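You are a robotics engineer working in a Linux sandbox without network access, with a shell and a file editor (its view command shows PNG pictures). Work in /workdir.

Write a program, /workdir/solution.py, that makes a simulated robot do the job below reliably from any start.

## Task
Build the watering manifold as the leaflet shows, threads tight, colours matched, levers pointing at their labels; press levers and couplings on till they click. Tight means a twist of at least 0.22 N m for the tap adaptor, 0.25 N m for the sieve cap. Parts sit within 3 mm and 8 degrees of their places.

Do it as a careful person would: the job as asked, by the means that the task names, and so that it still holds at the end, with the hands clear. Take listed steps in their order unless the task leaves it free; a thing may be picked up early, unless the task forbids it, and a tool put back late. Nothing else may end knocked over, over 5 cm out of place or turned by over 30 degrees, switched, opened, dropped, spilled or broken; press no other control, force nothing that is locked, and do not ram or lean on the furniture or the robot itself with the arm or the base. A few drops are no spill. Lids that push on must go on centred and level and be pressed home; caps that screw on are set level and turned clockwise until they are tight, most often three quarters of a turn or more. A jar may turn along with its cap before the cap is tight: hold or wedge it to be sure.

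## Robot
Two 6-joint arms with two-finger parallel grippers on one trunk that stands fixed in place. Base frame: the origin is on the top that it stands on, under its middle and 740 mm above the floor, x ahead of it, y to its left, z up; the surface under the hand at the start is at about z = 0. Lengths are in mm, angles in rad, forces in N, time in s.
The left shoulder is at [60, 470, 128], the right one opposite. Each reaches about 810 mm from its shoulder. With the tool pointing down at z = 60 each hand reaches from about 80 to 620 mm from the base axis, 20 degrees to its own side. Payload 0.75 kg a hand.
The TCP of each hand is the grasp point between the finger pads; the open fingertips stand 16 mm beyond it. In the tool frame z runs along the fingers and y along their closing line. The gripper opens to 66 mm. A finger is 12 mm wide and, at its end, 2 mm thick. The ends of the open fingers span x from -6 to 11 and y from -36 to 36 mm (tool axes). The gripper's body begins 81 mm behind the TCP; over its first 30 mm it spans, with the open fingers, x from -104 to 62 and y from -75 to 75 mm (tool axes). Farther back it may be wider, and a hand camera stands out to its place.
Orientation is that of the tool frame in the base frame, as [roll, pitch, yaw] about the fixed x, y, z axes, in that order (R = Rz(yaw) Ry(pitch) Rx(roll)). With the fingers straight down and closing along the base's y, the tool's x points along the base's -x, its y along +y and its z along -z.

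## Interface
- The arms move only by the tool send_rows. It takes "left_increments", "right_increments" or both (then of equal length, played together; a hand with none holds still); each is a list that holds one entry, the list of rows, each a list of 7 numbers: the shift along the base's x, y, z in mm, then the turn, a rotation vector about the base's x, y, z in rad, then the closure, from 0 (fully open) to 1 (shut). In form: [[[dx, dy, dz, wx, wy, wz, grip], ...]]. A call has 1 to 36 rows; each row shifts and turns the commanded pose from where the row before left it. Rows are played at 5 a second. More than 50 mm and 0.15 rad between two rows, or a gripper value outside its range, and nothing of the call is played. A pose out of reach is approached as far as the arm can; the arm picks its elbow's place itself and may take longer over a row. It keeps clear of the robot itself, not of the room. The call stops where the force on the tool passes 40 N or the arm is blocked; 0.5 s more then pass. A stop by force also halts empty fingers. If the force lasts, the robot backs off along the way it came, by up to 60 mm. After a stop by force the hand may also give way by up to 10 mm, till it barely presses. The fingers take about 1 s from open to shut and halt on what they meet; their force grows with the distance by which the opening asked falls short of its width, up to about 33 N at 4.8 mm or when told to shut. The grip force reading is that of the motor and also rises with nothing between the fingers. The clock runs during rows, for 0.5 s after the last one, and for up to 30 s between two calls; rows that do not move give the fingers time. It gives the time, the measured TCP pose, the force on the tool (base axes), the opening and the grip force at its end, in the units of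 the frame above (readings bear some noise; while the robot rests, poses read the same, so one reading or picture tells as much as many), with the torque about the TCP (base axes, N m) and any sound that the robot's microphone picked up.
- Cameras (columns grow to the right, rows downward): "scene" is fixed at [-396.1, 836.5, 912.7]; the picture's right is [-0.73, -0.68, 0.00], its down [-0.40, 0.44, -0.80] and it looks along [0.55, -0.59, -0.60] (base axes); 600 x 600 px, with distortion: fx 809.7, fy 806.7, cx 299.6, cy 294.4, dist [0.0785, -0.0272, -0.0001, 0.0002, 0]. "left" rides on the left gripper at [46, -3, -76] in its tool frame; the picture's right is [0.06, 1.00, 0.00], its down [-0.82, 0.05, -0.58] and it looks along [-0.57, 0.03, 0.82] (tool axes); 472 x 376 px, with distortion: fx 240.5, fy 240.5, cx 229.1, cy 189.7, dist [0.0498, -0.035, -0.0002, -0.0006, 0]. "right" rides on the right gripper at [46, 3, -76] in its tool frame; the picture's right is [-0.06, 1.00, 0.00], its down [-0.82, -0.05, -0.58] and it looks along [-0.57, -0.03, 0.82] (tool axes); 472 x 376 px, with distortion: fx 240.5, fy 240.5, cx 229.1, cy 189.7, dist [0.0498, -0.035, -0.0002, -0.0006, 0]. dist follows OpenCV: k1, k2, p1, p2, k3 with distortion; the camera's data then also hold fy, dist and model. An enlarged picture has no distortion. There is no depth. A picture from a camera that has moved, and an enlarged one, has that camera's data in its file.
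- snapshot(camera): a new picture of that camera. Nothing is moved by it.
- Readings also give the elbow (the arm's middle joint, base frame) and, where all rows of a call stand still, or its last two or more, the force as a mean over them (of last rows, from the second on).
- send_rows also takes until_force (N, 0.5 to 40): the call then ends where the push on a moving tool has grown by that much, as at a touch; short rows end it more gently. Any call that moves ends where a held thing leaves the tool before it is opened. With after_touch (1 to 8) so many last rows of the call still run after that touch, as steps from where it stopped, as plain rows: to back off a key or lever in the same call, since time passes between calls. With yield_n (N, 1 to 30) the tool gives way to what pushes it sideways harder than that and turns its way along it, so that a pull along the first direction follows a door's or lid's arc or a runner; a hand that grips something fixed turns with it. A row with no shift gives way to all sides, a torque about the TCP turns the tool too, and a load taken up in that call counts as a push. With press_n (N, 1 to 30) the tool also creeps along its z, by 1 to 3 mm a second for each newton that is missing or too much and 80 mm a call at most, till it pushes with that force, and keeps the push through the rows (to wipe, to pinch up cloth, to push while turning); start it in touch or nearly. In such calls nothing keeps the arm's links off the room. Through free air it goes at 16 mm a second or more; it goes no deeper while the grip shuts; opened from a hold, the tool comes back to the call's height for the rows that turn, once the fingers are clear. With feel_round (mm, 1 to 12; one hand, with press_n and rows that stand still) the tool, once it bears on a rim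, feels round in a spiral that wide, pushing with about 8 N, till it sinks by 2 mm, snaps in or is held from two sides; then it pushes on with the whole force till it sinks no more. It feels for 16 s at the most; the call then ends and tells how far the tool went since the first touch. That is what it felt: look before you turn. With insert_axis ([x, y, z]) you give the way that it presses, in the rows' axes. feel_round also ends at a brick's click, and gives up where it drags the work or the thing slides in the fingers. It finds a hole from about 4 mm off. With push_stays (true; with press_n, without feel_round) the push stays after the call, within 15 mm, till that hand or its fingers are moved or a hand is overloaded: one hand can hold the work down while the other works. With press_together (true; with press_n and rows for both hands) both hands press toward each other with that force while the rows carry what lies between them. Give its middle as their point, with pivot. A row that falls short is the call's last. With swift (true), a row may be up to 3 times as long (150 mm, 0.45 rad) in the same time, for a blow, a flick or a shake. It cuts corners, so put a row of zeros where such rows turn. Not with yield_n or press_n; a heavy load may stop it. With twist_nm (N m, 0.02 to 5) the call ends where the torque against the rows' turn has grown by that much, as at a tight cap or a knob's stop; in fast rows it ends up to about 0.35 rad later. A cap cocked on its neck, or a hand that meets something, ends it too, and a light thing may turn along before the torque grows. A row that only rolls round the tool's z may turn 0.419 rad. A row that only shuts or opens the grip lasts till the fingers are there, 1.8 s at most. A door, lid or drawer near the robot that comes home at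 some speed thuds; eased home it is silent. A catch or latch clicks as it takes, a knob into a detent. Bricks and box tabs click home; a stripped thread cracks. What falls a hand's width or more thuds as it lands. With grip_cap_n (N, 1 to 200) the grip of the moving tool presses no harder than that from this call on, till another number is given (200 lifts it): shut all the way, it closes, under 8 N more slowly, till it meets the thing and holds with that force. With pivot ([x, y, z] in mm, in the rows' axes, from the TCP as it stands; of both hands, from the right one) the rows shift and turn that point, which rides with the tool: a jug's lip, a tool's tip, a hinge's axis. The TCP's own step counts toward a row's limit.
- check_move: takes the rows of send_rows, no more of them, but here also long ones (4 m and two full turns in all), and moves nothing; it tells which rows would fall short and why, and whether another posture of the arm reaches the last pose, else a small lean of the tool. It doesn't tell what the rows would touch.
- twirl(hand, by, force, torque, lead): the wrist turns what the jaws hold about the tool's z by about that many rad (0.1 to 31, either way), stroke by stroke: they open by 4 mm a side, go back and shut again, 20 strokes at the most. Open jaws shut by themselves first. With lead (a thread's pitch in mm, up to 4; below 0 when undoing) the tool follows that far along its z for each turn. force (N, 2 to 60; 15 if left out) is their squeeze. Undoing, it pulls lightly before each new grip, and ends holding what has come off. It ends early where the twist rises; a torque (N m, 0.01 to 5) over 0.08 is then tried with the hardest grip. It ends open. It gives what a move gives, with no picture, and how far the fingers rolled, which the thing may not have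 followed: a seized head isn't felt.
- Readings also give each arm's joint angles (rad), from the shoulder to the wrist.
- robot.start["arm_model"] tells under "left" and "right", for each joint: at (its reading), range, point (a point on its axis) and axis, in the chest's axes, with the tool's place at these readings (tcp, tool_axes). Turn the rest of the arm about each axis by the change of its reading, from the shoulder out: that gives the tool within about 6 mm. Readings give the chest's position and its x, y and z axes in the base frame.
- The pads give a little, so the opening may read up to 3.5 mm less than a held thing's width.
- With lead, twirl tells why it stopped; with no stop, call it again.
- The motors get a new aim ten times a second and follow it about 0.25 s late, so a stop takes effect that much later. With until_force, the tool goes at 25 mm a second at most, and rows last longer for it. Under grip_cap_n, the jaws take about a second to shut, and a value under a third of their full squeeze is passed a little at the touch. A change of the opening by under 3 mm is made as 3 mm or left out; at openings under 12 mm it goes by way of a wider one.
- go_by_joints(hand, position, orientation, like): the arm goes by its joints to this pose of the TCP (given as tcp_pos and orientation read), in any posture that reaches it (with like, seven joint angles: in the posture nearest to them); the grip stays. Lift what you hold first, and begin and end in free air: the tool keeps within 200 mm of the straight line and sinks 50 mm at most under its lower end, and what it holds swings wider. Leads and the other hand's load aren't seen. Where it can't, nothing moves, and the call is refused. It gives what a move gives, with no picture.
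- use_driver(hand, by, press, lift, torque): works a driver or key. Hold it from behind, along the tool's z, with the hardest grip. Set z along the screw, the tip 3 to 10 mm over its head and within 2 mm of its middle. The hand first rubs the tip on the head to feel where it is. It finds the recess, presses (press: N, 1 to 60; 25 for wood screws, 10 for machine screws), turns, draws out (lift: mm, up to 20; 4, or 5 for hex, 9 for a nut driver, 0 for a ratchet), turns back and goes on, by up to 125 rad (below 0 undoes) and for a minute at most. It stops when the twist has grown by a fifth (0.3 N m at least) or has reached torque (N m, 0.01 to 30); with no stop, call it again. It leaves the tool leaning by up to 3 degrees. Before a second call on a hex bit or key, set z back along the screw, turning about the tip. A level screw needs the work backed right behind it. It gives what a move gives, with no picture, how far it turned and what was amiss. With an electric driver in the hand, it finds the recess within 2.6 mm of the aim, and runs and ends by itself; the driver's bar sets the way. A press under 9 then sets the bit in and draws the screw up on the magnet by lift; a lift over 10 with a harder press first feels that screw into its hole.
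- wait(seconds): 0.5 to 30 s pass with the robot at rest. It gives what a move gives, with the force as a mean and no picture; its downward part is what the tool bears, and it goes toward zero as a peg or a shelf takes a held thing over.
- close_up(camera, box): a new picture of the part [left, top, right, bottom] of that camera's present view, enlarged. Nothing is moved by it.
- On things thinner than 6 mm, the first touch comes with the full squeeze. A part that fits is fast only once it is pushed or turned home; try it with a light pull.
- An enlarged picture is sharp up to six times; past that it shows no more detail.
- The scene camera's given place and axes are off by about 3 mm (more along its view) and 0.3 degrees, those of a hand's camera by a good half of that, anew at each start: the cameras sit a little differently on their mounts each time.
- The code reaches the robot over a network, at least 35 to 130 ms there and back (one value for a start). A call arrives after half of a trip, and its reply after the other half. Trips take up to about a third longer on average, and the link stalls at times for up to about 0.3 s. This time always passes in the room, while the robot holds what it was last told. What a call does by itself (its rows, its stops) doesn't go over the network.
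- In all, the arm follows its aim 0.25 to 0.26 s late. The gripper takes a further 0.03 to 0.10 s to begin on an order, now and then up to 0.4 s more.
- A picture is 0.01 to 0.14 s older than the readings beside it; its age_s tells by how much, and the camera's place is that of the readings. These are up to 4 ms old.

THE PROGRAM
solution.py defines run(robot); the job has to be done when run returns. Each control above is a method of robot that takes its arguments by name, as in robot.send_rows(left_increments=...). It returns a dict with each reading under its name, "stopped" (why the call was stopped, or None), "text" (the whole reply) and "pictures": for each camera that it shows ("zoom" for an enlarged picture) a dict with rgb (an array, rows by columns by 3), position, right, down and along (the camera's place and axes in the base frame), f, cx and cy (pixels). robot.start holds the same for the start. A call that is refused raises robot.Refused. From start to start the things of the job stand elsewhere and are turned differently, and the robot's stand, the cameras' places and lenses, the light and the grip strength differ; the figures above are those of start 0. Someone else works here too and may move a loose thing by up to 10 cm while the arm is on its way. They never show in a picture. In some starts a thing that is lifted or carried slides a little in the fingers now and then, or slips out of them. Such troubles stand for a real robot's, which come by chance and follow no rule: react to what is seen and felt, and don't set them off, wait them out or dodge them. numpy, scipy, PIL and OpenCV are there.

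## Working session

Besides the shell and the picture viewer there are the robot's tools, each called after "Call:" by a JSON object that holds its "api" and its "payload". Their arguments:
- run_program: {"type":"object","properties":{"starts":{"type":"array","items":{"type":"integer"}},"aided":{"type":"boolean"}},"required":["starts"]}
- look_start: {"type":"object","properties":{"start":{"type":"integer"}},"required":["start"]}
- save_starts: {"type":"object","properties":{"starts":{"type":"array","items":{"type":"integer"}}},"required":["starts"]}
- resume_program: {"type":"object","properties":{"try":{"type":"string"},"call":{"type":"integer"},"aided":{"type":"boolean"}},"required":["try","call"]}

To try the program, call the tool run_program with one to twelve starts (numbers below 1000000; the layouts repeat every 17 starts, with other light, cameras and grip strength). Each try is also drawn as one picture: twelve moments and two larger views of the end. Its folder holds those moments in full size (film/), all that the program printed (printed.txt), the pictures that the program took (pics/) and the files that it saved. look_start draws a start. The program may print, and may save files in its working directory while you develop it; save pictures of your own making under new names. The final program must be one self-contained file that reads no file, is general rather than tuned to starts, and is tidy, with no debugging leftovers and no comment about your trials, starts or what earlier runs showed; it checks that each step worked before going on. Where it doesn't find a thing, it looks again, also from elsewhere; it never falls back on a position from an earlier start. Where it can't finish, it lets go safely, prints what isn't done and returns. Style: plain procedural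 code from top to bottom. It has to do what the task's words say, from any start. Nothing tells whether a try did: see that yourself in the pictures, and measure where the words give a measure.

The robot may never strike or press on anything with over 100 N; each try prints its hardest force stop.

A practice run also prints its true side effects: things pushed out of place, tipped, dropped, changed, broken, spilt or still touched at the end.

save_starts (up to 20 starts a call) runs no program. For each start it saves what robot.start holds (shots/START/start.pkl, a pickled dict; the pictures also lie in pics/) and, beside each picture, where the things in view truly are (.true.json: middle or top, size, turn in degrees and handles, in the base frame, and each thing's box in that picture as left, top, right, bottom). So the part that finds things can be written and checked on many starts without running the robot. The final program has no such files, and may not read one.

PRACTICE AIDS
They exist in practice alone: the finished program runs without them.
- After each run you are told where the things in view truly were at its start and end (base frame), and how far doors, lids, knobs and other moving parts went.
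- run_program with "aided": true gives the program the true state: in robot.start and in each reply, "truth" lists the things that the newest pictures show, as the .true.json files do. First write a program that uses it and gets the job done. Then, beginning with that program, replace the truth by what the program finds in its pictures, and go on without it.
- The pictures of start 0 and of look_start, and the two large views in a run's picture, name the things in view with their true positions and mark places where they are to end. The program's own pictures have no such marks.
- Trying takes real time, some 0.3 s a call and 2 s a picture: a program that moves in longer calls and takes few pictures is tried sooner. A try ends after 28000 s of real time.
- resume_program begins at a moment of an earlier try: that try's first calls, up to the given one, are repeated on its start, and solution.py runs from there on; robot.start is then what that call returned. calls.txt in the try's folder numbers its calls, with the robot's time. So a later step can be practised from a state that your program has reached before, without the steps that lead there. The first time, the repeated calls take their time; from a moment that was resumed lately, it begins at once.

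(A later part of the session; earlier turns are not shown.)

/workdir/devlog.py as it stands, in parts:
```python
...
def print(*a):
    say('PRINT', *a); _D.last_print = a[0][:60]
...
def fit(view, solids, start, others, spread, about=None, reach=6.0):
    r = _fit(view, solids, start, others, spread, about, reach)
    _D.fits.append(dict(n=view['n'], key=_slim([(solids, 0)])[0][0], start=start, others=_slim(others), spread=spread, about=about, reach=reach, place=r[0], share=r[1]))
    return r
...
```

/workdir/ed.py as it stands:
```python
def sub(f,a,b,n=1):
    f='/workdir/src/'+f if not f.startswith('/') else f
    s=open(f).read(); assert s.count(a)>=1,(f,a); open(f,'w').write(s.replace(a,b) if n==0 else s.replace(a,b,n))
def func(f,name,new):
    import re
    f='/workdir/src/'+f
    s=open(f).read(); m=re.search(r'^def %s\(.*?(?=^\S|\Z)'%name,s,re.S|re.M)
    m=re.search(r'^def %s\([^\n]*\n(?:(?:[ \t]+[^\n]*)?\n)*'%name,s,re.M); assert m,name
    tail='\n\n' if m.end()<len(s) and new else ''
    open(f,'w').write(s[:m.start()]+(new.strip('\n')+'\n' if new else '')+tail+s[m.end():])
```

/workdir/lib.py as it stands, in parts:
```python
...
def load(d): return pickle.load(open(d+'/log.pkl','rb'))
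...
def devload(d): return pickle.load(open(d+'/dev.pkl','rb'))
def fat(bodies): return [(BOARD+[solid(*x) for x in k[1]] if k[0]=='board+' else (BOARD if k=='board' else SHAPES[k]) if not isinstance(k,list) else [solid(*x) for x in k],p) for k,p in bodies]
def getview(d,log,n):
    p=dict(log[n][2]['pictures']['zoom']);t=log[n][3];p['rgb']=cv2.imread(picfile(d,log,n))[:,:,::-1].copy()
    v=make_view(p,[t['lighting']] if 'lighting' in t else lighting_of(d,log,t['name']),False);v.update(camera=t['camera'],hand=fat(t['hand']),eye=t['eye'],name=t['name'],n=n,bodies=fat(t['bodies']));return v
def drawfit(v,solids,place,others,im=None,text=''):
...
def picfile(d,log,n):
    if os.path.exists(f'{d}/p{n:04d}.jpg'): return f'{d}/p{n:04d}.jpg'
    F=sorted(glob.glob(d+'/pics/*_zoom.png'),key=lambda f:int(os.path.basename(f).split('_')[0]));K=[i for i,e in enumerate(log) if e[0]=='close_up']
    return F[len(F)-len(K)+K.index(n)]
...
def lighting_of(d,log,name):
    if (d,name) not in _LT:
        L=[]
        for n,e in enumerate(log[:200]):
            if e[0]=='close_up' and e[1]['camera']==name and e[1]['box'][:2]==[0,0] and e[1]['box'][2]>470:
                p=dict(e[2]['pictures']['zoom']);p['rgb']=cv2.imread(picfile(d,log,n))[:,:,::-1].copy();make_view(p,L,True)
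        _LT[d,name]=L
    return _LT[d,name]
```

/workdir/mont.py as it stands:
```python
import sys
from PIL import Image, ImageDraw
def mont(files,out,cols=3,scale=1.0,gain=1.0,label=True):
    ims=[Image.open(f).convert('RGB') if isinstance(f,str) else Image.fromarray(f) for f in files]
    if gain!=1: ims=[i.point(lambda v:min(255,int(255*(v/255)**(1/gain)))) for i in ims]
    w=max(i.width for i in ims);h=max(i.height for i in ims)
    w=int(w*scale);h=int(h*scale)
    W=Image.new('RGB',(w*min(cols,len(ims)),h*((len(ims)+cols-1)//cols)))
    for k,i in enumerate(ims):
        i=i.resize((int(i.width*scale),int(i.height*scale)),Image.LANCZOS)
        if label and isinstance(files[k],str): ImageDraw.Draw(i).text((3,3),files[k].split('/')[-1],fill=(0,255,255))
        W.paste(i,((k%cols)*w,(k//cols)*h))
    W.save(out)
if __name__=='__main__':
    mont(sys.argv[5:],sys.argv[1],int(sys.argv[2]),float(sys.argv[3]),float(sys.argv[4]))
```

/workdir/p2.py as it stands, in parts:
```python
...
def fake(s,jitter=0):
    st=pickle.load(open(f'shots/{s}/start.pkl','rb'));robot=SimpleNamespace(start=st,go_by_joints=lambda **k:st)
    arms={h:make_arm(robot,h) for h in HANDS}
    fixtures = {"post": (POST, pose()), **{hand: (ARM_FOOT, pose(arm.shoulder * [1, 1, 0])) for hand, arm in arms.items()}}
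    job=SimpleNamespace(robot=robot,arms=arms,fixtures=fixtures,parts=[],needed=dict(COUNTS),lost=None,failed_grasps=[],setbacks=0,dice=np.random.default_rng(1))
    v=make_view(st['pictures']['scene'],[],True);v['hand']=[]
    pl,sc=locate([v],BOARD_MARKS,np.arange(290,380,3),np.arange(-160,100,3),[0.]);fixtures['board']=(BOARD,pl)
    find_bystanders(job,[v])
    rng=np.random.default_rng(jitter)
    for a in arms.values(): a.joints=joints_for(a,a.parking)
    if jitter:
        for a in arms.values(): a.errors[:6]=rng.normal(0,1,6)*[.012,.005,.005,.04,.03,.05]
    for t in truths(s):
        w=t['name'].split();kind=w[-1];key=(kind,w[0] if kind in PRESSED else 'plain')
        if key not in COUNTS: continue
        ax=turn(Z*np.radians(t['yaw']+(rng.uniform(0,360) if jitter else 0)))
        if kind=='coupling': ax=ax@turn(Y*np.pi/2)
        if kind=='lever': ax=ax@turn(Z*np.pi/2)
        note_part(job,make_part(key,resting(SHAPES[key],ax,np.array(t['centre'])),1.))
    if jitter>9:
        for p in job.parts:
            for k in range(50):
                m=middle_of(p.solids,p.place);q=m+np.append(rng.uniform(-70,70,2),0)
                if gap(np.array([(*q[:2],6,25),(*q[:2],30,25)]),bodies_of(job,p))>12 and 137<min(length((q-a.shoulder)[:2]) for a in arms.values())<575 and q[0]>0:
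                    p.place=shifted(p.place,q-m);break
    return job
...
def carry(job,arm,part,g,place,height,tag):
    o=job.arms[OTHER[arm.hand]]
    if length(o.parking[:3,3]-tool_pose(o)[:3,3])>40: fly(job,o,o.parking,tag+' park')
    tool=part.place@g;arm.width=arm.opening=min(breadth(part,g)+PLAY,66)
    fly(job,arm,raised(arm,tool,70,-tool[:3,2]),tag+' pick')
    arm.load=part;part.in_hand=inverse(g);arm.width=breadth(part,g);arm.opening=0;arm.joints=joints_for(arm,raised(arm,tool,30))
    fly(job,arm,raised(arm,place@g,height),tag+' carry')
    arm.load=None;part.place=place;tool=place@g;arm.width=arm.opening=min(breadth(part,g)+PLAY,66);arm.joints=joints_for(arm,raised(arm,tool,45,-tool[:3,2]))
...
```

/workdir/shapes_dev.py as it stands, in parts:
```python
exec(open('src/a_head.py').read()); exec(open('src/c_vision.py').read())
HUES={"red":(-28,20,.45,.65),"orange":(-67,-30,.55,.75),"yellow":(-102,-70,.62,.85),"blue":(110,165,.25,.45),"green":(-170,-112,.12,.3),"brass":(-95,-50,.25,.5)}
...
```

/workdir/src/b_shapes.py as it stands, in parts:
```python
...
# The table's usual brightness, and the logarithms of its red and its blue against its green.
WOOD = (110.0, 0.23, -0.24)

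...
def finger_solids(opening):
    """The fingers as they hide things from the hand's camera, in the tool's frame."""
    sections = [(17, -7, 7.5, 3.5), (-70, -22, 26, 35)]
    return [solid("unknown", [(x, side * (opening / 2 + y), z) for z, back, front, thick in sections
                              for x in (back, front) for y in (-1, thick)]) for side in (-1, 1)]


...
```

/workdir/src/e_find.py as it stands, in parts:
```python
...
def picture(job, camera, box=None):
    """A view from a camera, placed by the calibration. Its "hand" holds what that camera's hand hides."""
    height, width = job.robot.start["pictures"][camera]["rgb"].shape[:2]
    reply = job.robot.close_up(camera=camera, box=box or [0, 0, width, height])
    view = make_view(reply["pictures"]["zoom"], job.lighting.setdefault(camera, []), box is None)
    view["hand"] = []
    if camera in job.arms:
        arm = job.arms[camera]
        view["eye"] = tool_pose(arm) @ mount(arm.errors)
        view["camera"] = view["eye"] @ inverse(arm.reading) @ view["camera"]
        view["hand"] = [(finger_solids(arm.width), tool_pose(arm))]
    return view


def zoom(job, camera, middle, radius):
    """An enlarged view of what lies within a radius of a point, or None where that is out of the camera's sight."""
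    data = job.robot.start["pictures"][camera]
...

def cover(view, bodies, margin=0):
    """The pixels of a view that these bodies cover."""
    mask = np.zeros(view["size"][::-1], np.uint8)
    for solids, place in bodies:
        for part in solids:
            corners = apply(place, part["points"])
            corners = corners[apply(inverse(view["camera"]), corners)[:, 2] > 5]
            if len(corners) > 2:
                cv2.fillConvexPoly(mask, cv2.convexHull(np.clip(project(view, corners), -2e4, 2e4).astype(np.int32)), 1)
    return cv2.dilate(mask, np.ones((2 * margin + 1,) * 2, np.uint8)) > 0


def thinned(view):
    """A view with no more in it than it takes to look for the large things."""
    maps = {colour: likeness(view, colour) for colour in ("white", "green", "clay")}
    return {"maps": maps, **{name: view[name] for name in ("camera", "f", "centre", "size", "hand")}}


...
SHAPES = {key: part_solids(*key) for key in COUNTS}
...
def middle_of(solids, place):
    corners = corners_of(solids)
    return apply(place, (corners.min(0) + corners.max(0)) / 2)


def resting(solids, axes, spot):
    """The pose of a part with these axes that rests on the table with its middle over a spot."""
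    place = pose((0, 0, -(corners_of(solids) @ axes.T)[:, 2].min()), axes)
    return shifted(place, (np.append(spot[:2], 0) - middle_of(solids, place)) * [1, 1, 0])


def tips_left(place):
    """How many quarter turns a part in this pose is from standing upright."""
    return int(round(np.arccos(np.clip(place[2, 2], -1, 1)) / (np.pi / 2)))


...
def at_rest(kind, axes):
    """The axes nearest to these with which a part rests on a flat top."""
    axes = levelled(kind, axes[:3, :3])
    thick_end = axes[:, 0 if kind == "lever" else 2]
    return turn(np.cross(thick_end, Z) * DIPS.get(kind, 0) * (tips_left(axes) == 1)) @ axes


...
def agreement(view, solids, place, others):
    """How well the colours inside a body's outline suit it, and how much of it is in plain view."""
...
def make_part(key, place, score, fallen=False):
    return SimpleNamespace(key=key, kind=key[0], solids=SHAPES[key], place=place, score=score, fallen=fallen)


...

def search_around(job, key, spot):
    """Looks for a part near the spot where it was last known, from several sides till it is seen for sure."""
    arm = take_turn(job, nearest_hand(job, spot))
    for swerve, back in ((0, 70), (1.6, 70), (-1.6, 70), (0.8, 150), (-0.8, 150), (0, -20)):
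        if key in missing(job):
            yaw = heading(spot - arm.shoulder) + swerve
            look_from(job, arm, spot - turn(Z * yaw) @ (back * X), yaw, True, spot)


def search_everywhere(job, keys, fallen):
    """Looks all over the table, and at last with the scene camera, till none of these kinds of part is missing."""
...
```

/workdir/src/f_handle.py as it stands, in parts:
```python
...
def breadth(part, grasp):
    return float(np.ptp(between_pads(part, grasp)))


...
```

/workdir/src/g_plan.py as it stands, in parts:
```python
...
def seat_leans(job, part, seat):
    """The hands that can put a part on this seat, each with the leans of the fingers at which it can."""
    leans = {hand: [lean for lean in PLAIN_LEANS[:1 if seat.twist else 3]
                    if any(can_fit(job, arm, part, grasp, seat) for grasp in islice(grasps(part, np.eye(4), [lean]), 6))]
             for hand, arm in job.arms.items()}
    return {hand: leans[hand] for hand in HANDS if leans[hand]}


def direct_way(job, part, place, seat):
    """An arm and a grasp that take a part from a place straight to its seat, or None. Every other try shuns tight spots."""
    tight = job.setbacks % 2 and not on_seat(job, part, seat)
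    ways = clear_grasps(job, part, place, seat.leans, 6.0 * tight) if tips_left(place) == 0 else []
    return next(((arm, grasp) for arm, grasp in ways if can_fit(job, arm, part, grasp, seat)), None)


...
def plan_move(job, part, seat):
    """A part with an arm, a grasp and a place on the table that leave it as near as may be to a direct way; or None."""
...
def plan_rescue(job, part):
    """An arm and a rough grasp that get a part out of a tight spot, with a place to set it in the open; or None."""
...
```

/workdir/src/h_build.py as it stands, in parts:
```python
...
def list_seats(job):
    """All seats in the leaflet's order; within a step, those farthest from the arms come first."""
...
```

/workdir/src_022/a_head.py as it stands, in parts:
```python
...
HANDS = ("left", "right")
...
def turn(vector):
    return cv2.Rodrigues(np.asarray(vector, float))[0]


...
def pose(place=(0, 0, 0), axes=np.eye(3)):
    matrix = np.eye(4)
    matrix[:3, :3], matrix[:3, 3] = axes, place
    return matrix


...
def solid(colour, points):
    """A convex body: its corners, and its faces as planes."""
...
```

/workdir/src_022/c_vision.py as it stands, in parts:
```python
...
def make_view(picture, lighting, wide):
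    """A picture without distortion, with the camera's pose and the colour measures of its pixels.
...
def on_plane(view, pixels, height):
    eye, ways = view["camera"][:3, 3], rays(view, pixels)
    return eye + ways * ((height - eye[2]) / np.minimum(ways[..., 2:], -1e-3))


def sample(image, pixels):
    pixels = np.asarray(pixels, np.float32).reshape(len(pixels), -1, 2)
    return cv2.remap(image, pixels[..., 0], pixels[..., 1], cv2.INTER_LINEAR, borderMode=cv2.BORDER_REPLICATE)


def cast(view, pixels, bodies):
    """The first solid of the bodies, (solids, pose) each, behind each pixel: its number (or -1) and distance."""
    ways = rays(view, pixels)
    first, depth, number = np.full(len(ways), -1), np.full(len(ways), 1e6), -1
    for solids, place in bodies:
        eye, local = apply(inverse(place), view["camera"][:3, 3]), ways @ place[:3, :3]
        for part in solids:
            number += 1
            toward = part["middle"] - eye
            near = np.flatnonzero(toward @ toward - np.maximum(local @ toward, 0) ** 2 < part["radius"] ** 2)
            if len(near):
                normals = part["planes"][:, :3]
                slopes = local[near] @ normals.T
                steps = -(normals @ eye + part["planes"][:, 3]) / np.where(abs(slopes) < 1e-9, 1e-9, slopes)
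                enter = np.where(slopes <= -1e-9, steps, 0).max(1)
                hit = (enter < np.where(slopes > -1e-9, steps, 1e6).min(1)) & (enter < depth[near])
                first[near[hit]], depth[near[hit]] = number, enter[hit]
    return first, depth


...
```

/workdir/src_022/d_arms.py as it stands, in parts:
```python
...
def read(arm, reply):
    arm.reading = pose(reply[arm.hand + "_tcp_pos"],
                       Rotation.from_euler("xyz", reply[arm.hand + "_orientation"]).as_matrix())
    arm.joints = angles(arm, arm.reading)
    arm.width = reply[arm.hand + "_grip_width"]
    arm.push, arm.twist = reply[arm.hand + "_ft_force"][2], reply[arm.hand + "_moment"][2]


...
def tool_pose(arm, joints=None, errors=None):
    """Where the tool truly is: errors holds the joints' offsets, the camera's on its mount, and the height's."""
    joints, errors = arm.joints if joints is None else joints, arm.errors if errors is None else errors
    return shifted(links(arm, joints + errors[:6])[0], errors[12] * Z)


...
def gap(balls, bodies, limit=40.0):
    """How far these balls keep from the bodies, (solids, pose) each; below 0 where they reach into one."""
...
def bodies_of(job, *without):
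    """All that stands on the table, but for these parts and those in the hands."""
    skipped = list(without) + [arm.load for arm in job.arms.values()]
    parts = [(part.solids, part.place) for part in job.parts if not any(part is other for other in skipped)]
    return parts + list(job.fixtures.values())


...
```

```bash
cd /workdir && export OMP_NUM_THREADS=1 && cat a4.py b1.py b2.py && python3 - <<'E'
from lib import *
d='runs/023_start41';log=load(d)
print([(n,e[1].get('box')) for n,e in enumerate(log) if 798<=n<=870 and e[0]=='close_up'])
D=devload(d)
for x in D['notes']:
    if 798<x[1]<905: print(x[1],x[2].round(),x[3][0],None if x[3][1] is None else middle_of(SHAPES[x[3][0]],x[3][1]).round(),round(x[3][2],2))
E
```

```text
from lib import *
import sys
def fits2(items,out='v/m1.png',cols=4,scale=.8,gain=1.3):
    ims=[];cache={}
    for d,n in items:
        if d not in cache: cache={d:(load(d),devload(d))}
        log,D=cache[d]
        v=getview(d,log,n);F=[f for f in D['fits'] if f['n']==n];im=v['rgb'].astype(np.uint8)
        last={}
        for f in F: last[str(f['key'])[:30]]=f
        for f in last.values(): im=drawfit(v,fat([(f['key'],0)])[0][0],f['place'],fat(f['others']),im)
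        cv2.putText(im,f"{d.split('start')[1]}:{n} "+' '.join('%.2f'%f['share'] for f in last.values()),(3,14),0,.5,(0,255,255),1)
        im=drawcover(v,im,v['hand'])
        ims.append(cv2.resize(im,(376,376)) if im.shape[0]==600 else im)
    mont(ims,out,cols,scale,gain)
if __name__=='__main__':
    fits2([(f'runs/{sys.argv[1]}_start'+a.split(':')[0],int(a.split(':')[1])) for a in sys.argv[2:]])
from lib import *
import sys
ims=[];cache={}
for a in sys.argv[2:]:
    s,n=map(int,a.split(':'));d=f'runs/{sys.argv[1]}_start{s}'
    if d not in cache: cache={d:load(d)}
    log=cache[d]
    while log[n][0]!='close_up': n-=1
    im=cv2.imread(picfile(d,log,n))[:,:,::-1].copy();cv2.putText(im,f'{s}:{n}',(3,14),0,.5,(0,255,255),1);ims.append(cv2.resize(im,(376,376)) if im.shape[0]==600 else im)
mont(ims,'v/m1.png',4,.8,1.5)
from lib import *
import sys
run=sys.argv[1];kinds=sys.argv[2].split(',');lo,hi=float(sys.argv[3]),float(sys.argv[4]);skip=int(sys.argv[5]) if len(sys.argv)>5 else 0
ims=[]
for d in sorted(glob.glob(f'runs/{run}_start*')):
    if not os.path.exists(d+'/dev.pkl'): continue
    log=load(d);D=devload(d);seen=[]
    for k,n,spot,(key,pl,sc),t in [x for x in D['notes'] if x[0]=='identify']:
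        if not key or key[0] not in kinds or not lo<sc<=hi or n<125 or abs(pl[2,2])>.9 and key[0]!='lever': continue
        if any(length(spot-s)<15 for s in seen): continue
        seen.append(spot)
        v=getview(d,log,n);tx=f'{d.split("start")[1]}:{n} {key[0]} {sc:.2f} {spot[:2].round()}'
        ims.append(drawcover(v,drawfit(v,SHAPES[key],pl,v['hand']+v['bodies'],text=tx),v['hand']))
print(len(ims));mont(ims[skip:skip+20],'v/m1.png',4,.8,1.4)
[(798, [125, 46, 357, 230]), (801, [130, 36, 341, 204]), (806, [0, 0, 472, 376]), (807, [126, 0, 255, 102]), (808, [185, 0, 315, 104]), (809, [76, 0, 198, 98]), (810, [67, 21, 177, 109]), (811, [245, 149, 323, 212]), (812, [25, 43, 134, 130]), (814, [0, 0, 472, 376]), (815, [242, 123, 320, 186]), (817, [0, 0, 472, 376]), (818, [321, 0, 472, 120]), (819, [99, 0, 227, 103]), (820, [319, 0, 449, 104]), (821, [87, 0, 203, 92]), (822, [299, 0, 419, 95]), (823, [104, 6, 215, 94]), (824, [109, 21, 214, 105]), (825, [133, 41, 230, 119]), (826, [92, 74, 183, 147]), (827, [143, 68, 232, 139]), (828, [157, 126, 235, 188]), (829, [222, 130, 300, 192]), (830, [199, 159, 278, 222]), (832, [0, 0, 472, 376]), (833, [226, 26, 329, 108]), (834, [84, 0, 199, 92]), (836, [0, 0, 472, 376]), (837, [110, 0, 232, 97]), (838, [188, 0, 304, 92]), (839, [126, 0, 238, 89]), (840, [71, 31, 177, 115]), (841, [128, 54, 222, 129]), (843, [0, 0, 472, 376]), (844, [191, 0, 316, 100]), (845, [127, 0, 254, 101]), (846, [154, 0, 270, 93]), (847, [296, 0, 421, 99]), (848, [34, 56, 137, 138]), (851, [134, 29, 347, 199]), (853, [141, 65, 328, 214]), (858, [78, 49, 389, 296]), (860, [78, 49, 389, 296]), (868, [127, 26, 344, 198])]
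807 [ 335. -149.   15.] ('adaptor', 'plain') [ 339. -148.   19.] 0.01
808 [ 282. -111.   15.] ('adaptor', 'plain') [ 282. -113.   19.] 0.03
809 [ 398. -172.   15.] ('adaptor', 'plain') [ 397. -172.   19.] 0.0
810 [ 440. -162.   15.] ('adaptor', 'plain') [ 435. -171.   19.] 0.09
811 [373. 110.  15.] ('adaptor', 'plain') [369. 102.  19.] 0.04
812 [ 503. -181.   15.] ('lever', 'orange') [ 493. -175.   26.] 0.47
815 [237. -99.  15.] ('adaptor', 'plain') [ 244. -104.   19.] 0.12
818 [397. 176.  15.] ('adaptor', 'plain') [408. 177.  22.] 0.04
819 [190. -66.  15.] ('adaptor', 'plain') [182. -72.  34.] 0.1
820 [371. 119.  15.] ('adaptor', 'plain') [369. 118.  19.] 0.11
821 [ 197. -105.   15.] ('adaptor', 'plain') [ 206. -103.   19.] 0.06
822 [365.  90.  15.] ('adaptor', 'plain') [369.  85.  19.] 0.07
823 [214. -99.  15.] ('adaptor', 'plain') [209. -99.  19.] 0.1
824 [ 225. -107.   15.] ('adaptor', 'plain') [230. -87.  32.] 0.05
825 [ 255. -103.   15.] ('adaptor', 'plain') [251. -85.  32.] 0.03
826 [ 243. -178.   15.] ('adaptor', 'plain') [ 244. -196.   22.] 0.09
827 [ 280. -118.   15.] ('adaptor', 'plain') [ 280. -106.   18.] 0.04
828 [ 346. -166.   15.] ('adaptor', 'plain') [ 350. -166.   19.] 0.02
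829 [417. -92.  15.] ('adaptor', 'plain') [415. -91.  19.] 0.0
830 [ 439. -155.   15.] ('adaptor', 'plain') [ 438. -166.   21.] 0.1
833 [ 342. -176.   15.] ('adaptor', 'plain') [ 327. -173.   20.] 0.03
834 [ 509. -178.   15.] ('lever', 'orange') [ 509. -185.    9.] 0.35
837 [ 189. -111.   15.] ('adaptor', 'plain') [ 195. -108.   19.] 0.03
838 [188. -25.  15.] ('adaptor', 'plain') [178. -27.  19.] 0.1
839 [209. -99.  15.] ('adaptor', 'plain') [205. -99.  19.] 0.07
840 [ 250. -173.   15.] ('adaptor', 'plain') [ 249. -172.   19.] 0.0
841 [ 266. -109.   15.] ('adaptor', 'plain') [ 267. -114.   19.] 0.03
844 [ 273. -113.   15.] ('adaptor', 'plain') [ 273. -101.   19.] 0.04
845 [ 327. -159.   15.] ('adaptor', 'plain') [ 325. -157.   19.] 0.02
846 [ 320. -130.   15.] ('adaptor', 'plain') [ 315. -127.   19.] 0.03
847 [189. -17.  15.] ('adaptor', 'plain') [179. -20.  19.] 0.12
848 [ 502. -178.   15.] ('lever', 'orange') [ 495. -173.   22.] 0.35
874 [ 398. -171.   15.] ('adaptor', 'plain') [ 397. -171.   19.] 0.0
875 [ 503. -179.   15.] ('lever', 'orange') [ 495. -176.   22.] 0.46
878 [ 443. -150.   15.] ('adaptor', 'plain') [ 443. -150.   19.] 0.0
881 [408. 167.  15.] ('adaptor', 'plain') [410. 163.  22.] 0.05
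882 [ 218. -100.   15.] ('adaptor', 'plain') [213. -96.  33.] 0.09
883 [ 262. -102.   15.] ('adaptor', 'plain') [262. -96.  33.] 0.03
884 [ 281. -114.   15.] ('adaptor', 'plain') [ 281. -109.   19.] 0.02
885 [ 304. -158.   15.] ('adaptor', 'plain') [ 304. -155.   19.] 0.02
886 [ 391. -170.   15.] ('adaptor', 'plain') [ 389. -168.   19.] 0.0
889 [ 351. -159.   15.] ('adaptor', 'plain') [ 345. -160.   19.] 0.03
890 [ 513. -176.   15.] ('lever', 'orange') [ 506. -182.   10.] 0.31
893 [ 222. -107.   15.] ('adaptor', 'plain') [228. -93.  33.] 0.03
896 [ 272. -112.   15.] ('adaptor', 'plain') [ 270. -101.   19.] 0.08
897 [ 391. -180.   15.] ('adaptor', 'plain') [ 390. -179.   19.] 0.0
898 [ 329. -158.   15.] ('adaptor', 'plain') [ 332. -160.   19.] 0.02
899 [191. -26.  15.] ('adaptor', 'plain') [196. -39.  36.] 0.11
900 [ 439. -182.   15.] ('adaptor', 'plain') [ 431. -185.   18.] 0.08
901 [376. 110.  15.] ('adaptor', 'plain') [374. 107.  19.] 0.01
902 [ 506. -181.   15.] ('lever', 'orange') [ 505. -179.    9.] 0.42
```

```bash
cd /workdir && export OMP_NUM_THREADS=1 && python3 a4.py 023 41:801 41:806 41:814 41:817 41:832 41:836 41:843 41:858 41:860 41:868 41:1075 41:188
```

```text
(no output)
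```

View /workdir/v/m1.png

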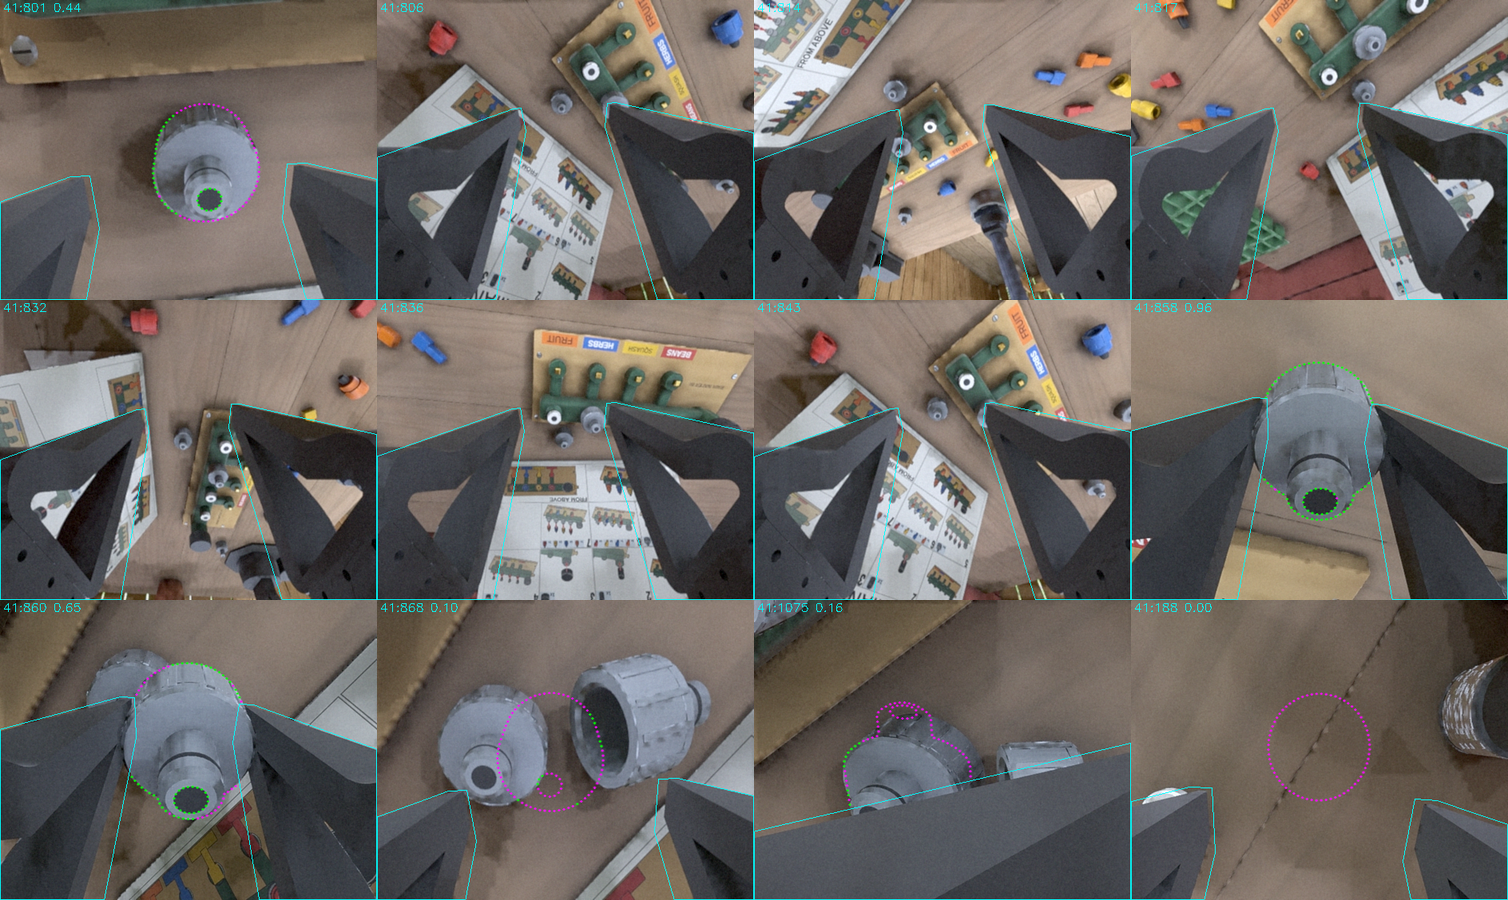

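```bash
cd /workdir && export OMP_NUM_THREADS=1 && cat > c1.py <<'E'
from lib import *
for d in sorted(glob.glob('runs/02[13]_start*')):
    try: log=load(d)
    except Exception: continue
    o=[]
    for cam in HANDS:
        L=[];true=[]
        for n,e in enumerate(log[:130]):
            if e[0]=='close_up' and e[1]['camera']==cam and e[1]['box'][:2]==[0,0] and e[1]['box'][2]>470:
                p=dict(e[2]['pictures']['zoom']);p['rgb']=cv2.imread(picfile(d,log,n))[:,:,::-1].copy();v=make_view(p,L,True)
                v['camera']=e[3]['camera']
                px=np.mgrid[0:376:4,0:472:4][::-1].reshape(2,-1).T
                w=on_plane(v,px,0);lg=np.log(cv2.GaussianBlur(p['rgb'].astype(np.float32),(0,0),1)+4)[px[:,1],px[:,0]]
                ok=(w[:,0]>50)&(w[:,0]<420)&(abs(w[:,1])<450)&~cover(v,fat(e[3]['hand'])+fat(e[3]['bodies']),5)[px[:,1],px[:,0]]
                true.append(np.column_stack([np.exp(lg).mean(1),lg[:,0]-lg[:,1],lg[:,2]-lg[:,1]])[ok])
        T=np.vstack(true)
        o.append(f'{cam[0]} est {np.median(L,0).round(2)} geo {np.median(T,0).round(2)} w10/90 {np.percentile(T[:,1],[10,90]).round(2)} c {np.percentile(T[:,2],[10,90]).round(2)}')
    print(d[-2:],*o)
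E
python3 c1.py
```

```text
17 l est [102.82   0.21  -0.22] geo [112.24   0.2   -0.22] w10/90 [0.18 0.22] c [-0.24 -0.2 ] r est [112.91   0.24  -0.22] geo [123.22   0.23  -0.22] w10/90 [0.22 0.25] c [-0.24 -0.21]
19 l est [103.53   0.27  -0.27] geo [108.67   0.27  -0.27] w10/90 [0.25 0.3 ] c [-0.31 -0.25] r est [101.7    0.24  -0.25] geo [104.96   0.24  -0.25] w10/90 [0.22 0.26] c [-0.27 -0.24]
20 l est [101.93   0.18  -0.15] geo [104.83   0.18  -0.14] w10/90 [0.15 0.2 ] c [-0.17 -0.12] r est [108.84   0.21  -0.15] geo [111.03   0.21  -0.15] w10/90 [0.19 0.24] c [-0.17 -0.13]
21 l est [113.69   0.24  -0.21] geo [121.02   0.23  -0.22] w10/90 [0.2  0.27] c [-0.26 -0.19] r est [117.96   0.27  -0.25] geo [126.12   0.27  -0.25] w10/90 [0.25 0.3 ] c [-0.27 -0.23]
24 l est [111.44   0.23  -0.23] geo [115.74   0.23  -0.23] w10/90 [0.21 0.24] c [-0.25 -0.21] r est [104.98   0.27  -0.27] geo [107.88   0.27  -0.27] w10/90 [0.25 0.28] c [-0.29 -0.25]
25 l est [106.06   0.18  -0.19] geo [116.04   0.18  -0.19] w10/90 [0.16 0.2 ] c [-0.21 -0.17] r est [101.25   0.3   -0.26] geo [107.51   0.3   -0.26] w10/90 [0.28 0.32] c [-0.28 -0.25]
30 l est [117.53   0.21  -0.2 ] geo [130.29   0.21  -0.2 ] w10/90 [0.19 0.22] c [-0.22 -0.18] r est [104.35   0.22  -0.22] geo [111.84   0.22  -0.22] w10/90 [0.2  0.23] c [-0.24 -0.21]
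31 l est [125.38   0.29  -0.26] geo [138.66   0.28  -0.26] w10/90 [0.26 0.31] c [-0.29 -0.25] r est [124.23   0.22  -0.26] geo [133.66   0.21  -0.27] w10/90 [0.2  0.25] c [-0.29 -0.25]
32 l est [111.29   0.27  -0.29] geo [116.17   0.27  -0.29] w10/90 [0.24 0.29] c [-0.32 -0.27] r est [105.02   0.14  -0.22] geo [120.24   0.12  -0.22] w10/90 [0.1  0.15] c [-0.24 -0.2 ]
33 l est [117.73   0.18  -0.2 ] geo [122.68   0.18  -0.2 ] w10/90 [0.16 0.2 ] c [-0.23 -0.18] r est [105.49   0.21  -0.19] geo [111.37   0.21  -0.19] w10/90 [0.2  0.23] c [-0.21 -0.17]
35 l est [107.72   0.19  -0.18] geo [117.14   0.18  -0.18] w10/90 [0.16 0.2 ] c [-0.21 -0.16] r est [111.04   0.22  -0.19] geo [123.06   0.22  -0.2 ] w10/90 [0.2  0.24] c [-0.22 -0.18]
39 l est [98.15  0.21 -0.2 ] geo [106.72   0.2   -0.2 ] w10/90 [0.19 0.22] c [-0.22 -0.19] r est [107.86   0.21  -0.19] geo [113.38   0.21  -0.19] w10/90 [0.19 0.23] c [-0.21 -0.17]
40 l est [98.04  0.2  -0.22] geo [104.51   0.19  -0.22] w10/90 [0.18 0.21] c [-0.25 -0.2 ] r est [109.9    0.2   -0.23] geo [118.71   0.2   -0.23] w10/90 [0.18 0.22] c [-0.25 -0.22]
41 l est [103.17   0.15  -0.17] geo [104.33   0.13  -0.12] w10/90 [0.11 0.15] c [-0.15 -0.1 ] r est [120.46   0.16  -0.29] geo [118.13   0.15  -0.11] w10/90 [0.13 0.17] c [-0.14 -0.09]
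43 l est [103.78   0.21  -0.22] geo [110.13   0.21  -0.21] w10/90 [0.18 0.23] c [-0.25 -0.19] r est [108.34   0.22  -0.22] geo [115.95   0.22  -0.22] w10/90 [0.2  0.24] c [-0.24 -0.2 ]
44 l est [110.73   0.27  -0.26] geo [119.88   0.26  -0.26] w10/90 [0.24 0.28] c [-0.29 -0.25] r est [99.31  0.25 -0.24] geo [107.85   0.24  -0.24] w10/90 [0.23 0.26] c [-0.26 -0.22]
45 l est [100.48   0.23  -0.28] geo [112.66   0.23  -0.28] w10/90 [0.21 0.24] c [-0.3  -0.26] r est [100.65   0.23  -0.26] geo [111.4    0.23  -0.27] w10/90 [0.21 0.24] c [-0.28 -0.25]
46 l est [101.02   0.26  -0.22] geo [107.44   0.25  -0.23] w10/90 [0.24 0.27] c [-0.26 -0.21] r est [99.96  0.22 -0.24] geo [109.16   0.22  -0.25] w10/90 [0.2  0.24] c [-0.26 -0.23]
48 l est [108.34   0.27  -0.27] geo [115.08   0.27  -0.27] w10/90 [0.25 0.29] c [-0.3  -0.26] r est [112.2    0.26  -0.26] geo [116.19   0.26  -0.26] w10/90 [0.23 0.28] c [-0.29 -0.24]
```

```bash
cd /workdir && cat ed.py && cat > e_tmp.py <<'E'
from ed import *
func('c_vision.py','make_view','''def make_view(picture):
    """A picture without distortion, with the camera's pose and the colour measures of its pixels."""
    rgb = picture["rgb"].astype(np.float32)
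    logs = np.log(cv2.GaussianBlur(rgb, (0, 0), 1.0) + 4)
    axes = np.array([picture["right"], picture["down"], picture["along"]]).T
    return {"rgb": rgb, "light": np.exp(logs).mean(2), "warm": logs[..., 0] - logs[..., 1], "cool": logs[..., 2] - logs[..., 1],
            "maps": {}, "camera": pose(picture["position"], Rotation.from_matrix(axes).as_matrix()),
            "f": picture["f"], "centre": np.array([picture["cx"], picture["cy"]]), "size": np.array(rgb.shape[1::-1])}


def table_colour(view, bodies):
    """How bright and of what tint the bare table is in a view, as a list of one entry; empty if it shows too little of it."""
    pixels = np.mgrid[0:view["size"][0]:4, 0:view["size"][1]:4].reshape(2, -1).T
    bare = (abs(on_plane(view, pixels, 0)[:, :2] - [235, 0]) < [185, 450]).all(1) & ~cover(view, bodies, 5)[tuple(pixels.T[::-1])]
    if bare.mean() < 0.08:
        return []
    return [[float(np.median(sample(view[measure], pixels[bare]))) for measure in ("light", "warm", "cool")]]


def balance(view, table):
    """Takes the camera's brightness and colour cast out of a view, given how the table looks to that camera."""
    view["warm"] -= table[1] - WOOD[1]
    view["cool"] -= table[2] - WOOD[2]
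    wood = (abs(view["warm"] - WOOD[1]) < 0.11) & (abs(view["cool"] - WOOD[2]) < 0.1) & (view["light"] > 0.4 * table[0])
    level = np.median(view["light"][wood]) if wood.mean() > 0.12 else 0.93 * table[0]
    view["light"] /= np.clip(level, 0.75 * table[0], 1.12 * table[0])''')
s=open('src/e_find.py').read()
i=s.index('def cover(');j=s.index('def thinned(');cov=s[i:j]
open('src/e_find.py','w').write(s[:i]+s[j:])
sub('c_vision.py','def cast(view',cov+'def cast(view')
sub('e_find.py','''    view = make_view(reply["pictures"]["zoom"], job.lighting.setdefault(camera, []), box is None)
    view["hand"] = []
''','''    view = {**make_view(reply["pictures"]["zoom"]), "hand": []}
''')
sub('e_find.py','''        view["hand"] = [(finger_solids(arm.width), tool_pose(arm))]
    return view
''','''        view["hand"] = [(finger_solids(arm.width), tool_pose(arm))]
    lighting = job.lighting.setdefault(camera, [])
    lighting += [] if box else table_colour(view, view["hand"] + bodies_of(job))
    balance(view, np.median(lighting or [WOOD], axis=0))
    return view
''')
sub('b_shapes.py','WOOD = (110.0, 0.23, -0.24)','WOOD = (115.0, 0.23, -0.24)')
sub('h_build.py','''        search_around(job, key, spot)
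        job.lost = None
''','''        search_around(job, key, spot)
        job.lost = None
        search_everywhere(job, [key], True)
''')
E
python3 e_tmp.py && python3 - <<'E'
s=open('/workdir/lib.py').read()
s=s.replace('''    v=make_view(p,[t['lighting']] if 'lighting' in t else lighting_of(d,log,t['name']),False);v.update(''','''    v=make_view(p);balance(v,np.median(lighting_of(d,log,t['name']) or [WOOD],axis=0));v.update(''')
s=s.replace('''[:,:,::-1].copy();make_view(p,L,True)''','''[:,:,::-1].copy();v=make_view(p);v['camera']=e[3]['camera'];L+=table_colour(v,fat(e[3]['hand'])+fat(e[3]['bodies']))''')
open('/workdir/lib.py','w').write(s)
s=open('/workdir/p2.py').read()
s=s.replace("v=make_view(st['pictures']['scene'],[],True);v['hand']=[]","v=make_view(st['pictures']['scene']);balance(v,table_colour(v,[])[0]);v['hand']=[]")
open('/workdir/p2.py','w').write(s)
E
grep -n "make_view" *.py | grep -v solution | cut -c1-80; cat b5.py b9.py
```

```text
def sub(f,a,b,n=1):
    f='/workdir/src/'+f if not f.startswith('/') else f
    s=open(f).read(); assert s.count(a)>=1,(f,a); open(f,'w').write(s.replace(a,b) if n==0 else s.replace(a,b,n))
def func(f,name,new):
    import re
    f='/workdir/src/'+f
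    s=open(f).read(); m=re.search(r'^def %s\(.*?(?=^\S|\Z)'%name,s,re.S|re.M)
    m=re.search(r'^def %s\([^\n]*\n(?:(?:[ \t]+[^\n]*)?\n)*'%name,s,re.M); assert m,name
    tail='\n\n' if m.end()<len(s) and new else ''
    open(f,'w').write(s[:m.start()]+(new.strip('\n')+'\n' if new else '')+tail+s[m.end():])
c1.py:10:                p=dict(e[2]['pictures']['zoom']);p['rgb']=cv2.imread(pi
e_tmp.py:2:func('c_vision.py','make_view','''def make_view(picture):
e_tmp.py:32:sub('e_find.py','''    view = make_view(reply["pictures"]["zoom"], j
e_tmp.py:34:''','''    view = {**make_view(reply["pictures"]["zoom"]), "hand": [
g4.py:8:    v=make_view(p);pl=pose((B[s][0],B[s][1],0),turn(Z*B[s][2]))
g5.py:11:            h=kw['camera'];v=make_view(pic(d,log,i));T=rd(st,h);pl=pl0;
lib.py:20:    v=make_view(p);balance(v,np.median(lighting_of(d,log,t['name']) or
lib.py:117:                p=dict(e[2]['pictures']['zoom']);p['rgb']=cv2.imread(
p1.py:18:    v=make_view(st['pictures']['scene']);v['hand']=[]
p2.py:9:    v=make_view(st['pictures']['scene']);balance(v,table_colour(v,[])[0]
r1.py:23:    p=dict(log[n][2]['pictures']['zoom']);p['rgb']=cv2.imread(f'{d}/p{n
from lib import *
import sys,time
# re-run identify (fallen) on the drop test's pictures
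out=[]
for s in sys.argv[2:]:
    d=f'runs/{sys.argv[1]}_start{s}'
    log=load(d);D=devload(d);seen=[]
    first=min(int(l[1:].split()[0]) for l in open(d+'/say.txt') if 'prepare' in l)
    for k,n,spot,(key,pl,sc),t in [x for x in D['notes'] if x[0]=='identify' and x[1]>first]:
        if not key: continue
        v=getview(d,log,n);cam=v['camera'][:3,3]
        if any(length(spot-a)<8 and length(cam-b)<20 for a,b in seen): continue
        seen.append((spot,cam))
        if abs(spot[1])>690: continue
        job=SimpleNamespace(fixtures={'board':next(b for b in v['bodies'] if b[0][0] is BOARD[0])});spot=on_plane(v,project(v,spot),PART_MIDDLE);t0=time.process_time()
        k2,p2,s2=identify(job,v,v['bodies'],spot,[k for k in COUNTS if k[1]==key[1]],True)
        T=[t for m in range(n,max(n-25,0),-1) if log[m][0]=='close_up' for t in log[m][2].get('truth') or []]
        m=middle_of(SHAPES[k2],p2) if k2 else spot
        tr=min(T,key=lambda t:int(length(m-t['centre'])/10),default=None)
        out.append(dict(d=d,n=n,spot=spot,old=(key,pl,sc),new=(k2,p2,s2),truth=tr,cpu=time.process_time()-t0))
    pickle.dump(out,open(f'v/b5_{sys.argv[2]}.pkl','wb'))
from lib import *
import sys
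O=sum((pickle.load(open(f,'rb')) for f in glob.glob('v/b5_*.pkl')),[]);ims=[]
for a in sys.argv[1:]:
    s,n=a.split(':');o=next(o for o in O if o['d'].endswith('start'+s) and o['n']==int(n))
    v=getview(o['d'],load(o['d']),o['n']);k,p,sc=o['new'];im=cv2.resize(drawfit(v,SHAPES[k],p,v['hand']+v['bodies']),(472,376))
    cv2.putText(im,'%s %s %.2f z%.0f'%(a,k[0],sc,middle_of(SHAPES[k],p)[2]),(3,22),0,.75,(0,255,255),2);ims.append(im)
mont(ims,'v/m1.png',4,.7,1.5)
```

```bash
cd /workdir && export OMP_NUM_THREADS=1 && cat > c2.py <<'E'
from lib import *
import sys
for d in sys.argv[1:]:
    try: log=load(d);D=devload(d)
    except Exception: continue
    last={}
    for f in D['fits']:
        if f['n'] not in last or f['share']>last[f['n']]['share']: last[f['n']]=f
    R={}
    for n,f in list(last.items())[::2]:
        if f['share']<.3: continue
        v=getview(d,log,n);S=fat([(f['key'],0)])[0][0]
        pl,sh,_=fit(v,S,f['start'],fat(f['others']),f['spread'],f['about'],f['reach'])
        k=f['key'] if isinstance(f['key'],str) else f['key'][0]
        su=agreement(v,S,pl,fat(f['others']))[0] if 'board' not in k else 1
        R.setdefault(k[:5],[]).append((f['share'],sh,su))
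    print(d[-2:],*['%s %.2f>%.2f s%.2f|'%(k,*np.mean(R[k],0)) for k in sorted(R)],flush=True)
E
(python3 c2.py runs/023_start{41,35,39,44,45,48} > v/pa.txt 2>&1 & python3 c2.py runs/021_start{20,32,25,31,19,33} > v/pb.txt 2>&1; wait); cat v/pa.txt v/pb.txt; python3 a4.py 023 41:801 41:868 41:1071 41:277
```

```text
41 adapt 0.72>0.74 s0.87| board 0.75>0.79 s1.00| cap 0.65>0.65 s0.96| coupl 0.82>0.82 s0.94| lever 0.64>0.62 s0.91| sieve 0.67>0.63 s0.87| valve 0.88>0.87 s0.93|
35 adapt 0.87>0.87 s0.99| board 0.80>0.80 s1.00| cap 0.80>0.79 s0.95| coupl 0.84>0.84 s0.95| lever 0.92>0.92 s0.97| sieve 0.75>0.75 s0.96| valve 0.90>0.90 s0.90|
39 adapt 0.83>0.82 s0.98| board 0.82>0.82 s1.00| cap 0.82>0.82 s0.97| coupl 0.80>0.80 s0.94| lever 0.88>0.88 s0.95| sieve 0.78>0.77 s0.98| valve 0.88>0.88 s0.95|
44 adapt 0.86>0.85 s0.99| board 0.84>0.84 s1.00| cap 0.74>0.73 s0.93| coupl 0.79>0.79 s0.93| lever 0.89>0.88 s0.93| sieve 0.83>0.82 s0.96| valve 0.92>0.91 s0.94|
45 adapt 0.83>0.83 s0.98| board 0.83>0.83 s1.00| cap 0.73>0.71 s0.95| coupl 0.83>0.83 s0.94| lever 0.97>0.97 s0.97| sieve 0.75>0.74 s0.98| valve 0.91>0.91 s0.94|
48 adapt 0.93>0.93 s0.99| board 0.83>0.83 s1.00| cap 0.66>0.67 s0.90| coupl 0.82>0.82 s0.93| lever 0.93>0.93 s0.97| sieve 0.84>0.84 s0.95| valve 0.97>0.91 s0.96|
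20 adapt 0.90>0.90 s0.99| board 0.79>0.79 s1.00| cap 0.84>0.86 s0.98| coupl 0.80>0.81 s0.95| lever 0.88>0.86 s0.95| sieve 0.89>0.88 s0.93| valve 0.87>0.88 s0.91|
32 adapt 0.78>0.79 s0.94| board 0.79>0.78 s1.00| cap 0.76>0.74 s0.88| coupl 0.79>0.79 s0.93| lever 0.90>0.91 s0.95| sieve 0.80>0.80 s0.97| valve 0.91>0.92 s0.95|
25 adapt 0.86>0.85 s0.99| board 0.80>0.80 s1.00| cap 0.82>0.82 s0.96| coupl 0.79>0.80 s0.92| lever 0.87>0.88 s0.93| sieve 0.76>0.75 s0.98| valve 0.92>0.92 s0.95|
31 adapt 0.81>0.79 s0.98| board 0.80>0.81 s1.00| cap 0.81>0.80 s0.95| coupl 0.79>0.81 s0.92| lever 0.85>0.86 s0.94| sieve 0.69>0.67 s0.97| valve 0.93>0.93 s0.95|
19 adapt 0.82>0.82 s0.97| board 0.83>0.83 s1.00| cap 0.73>0.73 s0.97| coupl 0.81>0.82 s0.94| lever 0.80>0.80 s0.88| sieve 0.85>0.85 s0.97| valve 0.89>0.89 s0.92|
33 adapt 0.87>0.86 s0.99| board 0.78>0.78 s1.00| cap 0.85>0.85 s0.97| coupl 0.78>0.79 s0.92| lever 0.91>0.92 s0.97| sieve 0.85>0.86 s0.97| valve 0.94>0.94 s0.97|
```

View /workdir/v/m1.png

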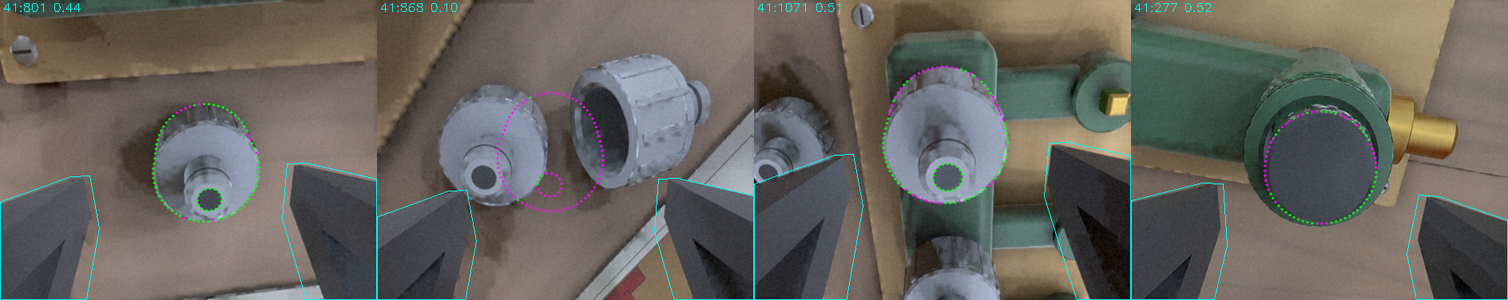

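```bash
cd /workdir && export OMP_NUM_THREADS=1 && cat > p3.py <<'E'
from p2 import *
# every posture of a fallen part at some open spots; board as built so far
def stage(s,kind):
    job=fake(s);seats=list_seats(job);k=[x.key[0] for x in seats].index(kind)
    for seat in seats[:k]:
        solids, board = job.fixtures["board"]
        job.fixtures["board"] = (solids + [solid(b["colour"], b["points"] + (*seat.spot, seat.home)) for b in SHAPES[seat.key]], board)
    job.parts=[];return job,[x for x in seats if x.key[0]==kind][-1]
def chain(job,part,seat):
    o=[];seat.leans=seat_leans(job,part,seat)
    for k in range(7):
        if direct_way(job,part,part.place,seat): return o+['ok']
        m=plan_move(job,part,seat);tag='m'
        if not m: m=plan_rescue(job,part);tag='R'
        if not m: return o+['NONE']
        mv,arm,g,pl=m;carry(job,arm,mv,g,pl,35,seat.name);o+=[f'{tag}{arm.hand[0]}{tips_left(pl)}w{breadth(part,g):.0f}']
    return o+['LOOP']
if __name__=='__main__':
  s=int(sys.argv[1]);rng=np.random.default_rng(s)
  for kind in sys.argv[2:]:
    job,seat=stage(s,kind)
    P={'side':turn(Y*np.pi/2),'over':turn(Y*np.pi)}
    if kind=='lever': P={'side':turn(X*np.pi/2),'over':turn(Y*np.pi),'end':turn(Y*np.pi/2)}
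    if kind in('sieve','adaptor','coupling'): del P['over']
    for name,ax in P.items():
        res=[];t=time.time()
        for spot in [(400,300),(170,120),(170,-100),(300,-330),(250,420)]:
            part=make_part(seat.key,resting(SHAPES[seat.key],at_rest(kind,turn(Z*rng.uniform(0,6.3))@ax),np.array(spot,float)),1.,True);job.parts=[part]
            if gap(np.array([(*spot,10,25)]),bodies_of(job,part))<5: continue
            res.append(' '.join(chain(job,part,seat)))
        print(kind,name,' | '.join(res),'%.0fs'%(time.time()-t),flush=True)
E
(python3 p3.py 11 sieve cap valve > v/pa.txt 2>&1 & python3 p3.py 11 adaptor lever coupling > v/pb.txt 2>&1; wait); cat v/pa.txt v/pb.txt
```

```text
sieve side ml0w31 ok | ml0w31 ok | mr0w31 ok | mr0w31 ok | ml0w31 ok 4s
cap side ml0w54 ok | ml1w54 ml0w54 ok | ml0w54 ok | mr0w54 ok | ml0w54 ok 3s
cap over ml1w54 ml0w54 ok | ml1w54 ml0w54 ok | ml1w54 ml0w54 ok | mr1w54 ml0w54 ok | ml1w54 ml0w54 ok 7s
   TRAVEL FAIL valve of the red outlet pick left [131. 118.  55.] [ 126. -104.   85.]
valve side ml0w21 ok | ml0w21 ok | ml0w21 ok | mr0w21 ok | ml1w21 ml0w21 ok 4s
valve over Rl2w21 Rl2w21 Rl2w21 Rl2w21 Rl2w21 Rl2w21 Rl2w21 LOOP | Rl2w21 Rl2w21 Rl2w21 Rl2w21 Rl2w21 Rl2w21 Rl2w21 LOOP | Rr2w21 Rr2w21 Rr2w21 Rr2w21 Rr2w21 Rr2w21 Rr2w21 LOOP | mr2w21 Rr2w21 Rr2w21 Rr2w21 Rr2w21 Rr2w21 Rr2w21 LOOP | Rl2w21 Rl2w21 Rl2w21 Rl2w21 Rl2w21 Rl2w21 Rl2w21 LOOP 74s
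adaptor side ml0w38 ok | ml0w38 ok | mr0w37 ok | mr0w38 ok | ml0w37 ok 3s
lever side ml1w16 ml0w46 ok | ml0w46 ok | mr0w46 ok | mr0w46 ok | ml1w16 ml0w46 ok 3s
lever over Rl2w46 Rl2w46 Rl2w46 Rl2w46 Rl2w46 Rl2w46 Rl2w46 LOOP | Rl2w21 Rl2w21 Rl2w21 Rl2w21 Rl2w21 Rl2w21 Rl2w21 LOOP | ml2w20 Rl2w20 Rl2w22 Rl2w20 Rl2w22 Rl2w20 Rl2w22 LOOP | mr2w46 Rr2w47 ml2w46 Rl2w22 ml2w20 Rl2w22 Rl2w21 LOOP | Rl2w47 Rl2w47 Rl2w47 Rl2w47 Rl2w47 Rl2w47 Rl2w47 LOOP 39s
   TRAVEL FAIL lever of the red outlet pick left [125. 127.  43.] [ 120. -104.   99.]
lever end ml1w16 ml0w12 ok | ml0w12 ok | ml0w12 ok | mr0w20 ok | ml1w12 ml0w12 ok 3s
coupling side ml1w30 ml0w30 ok | ml0w30 ok | mr0w30 ok | mr0w30 ok | ml1w30 ml0w30 ok 4s
```

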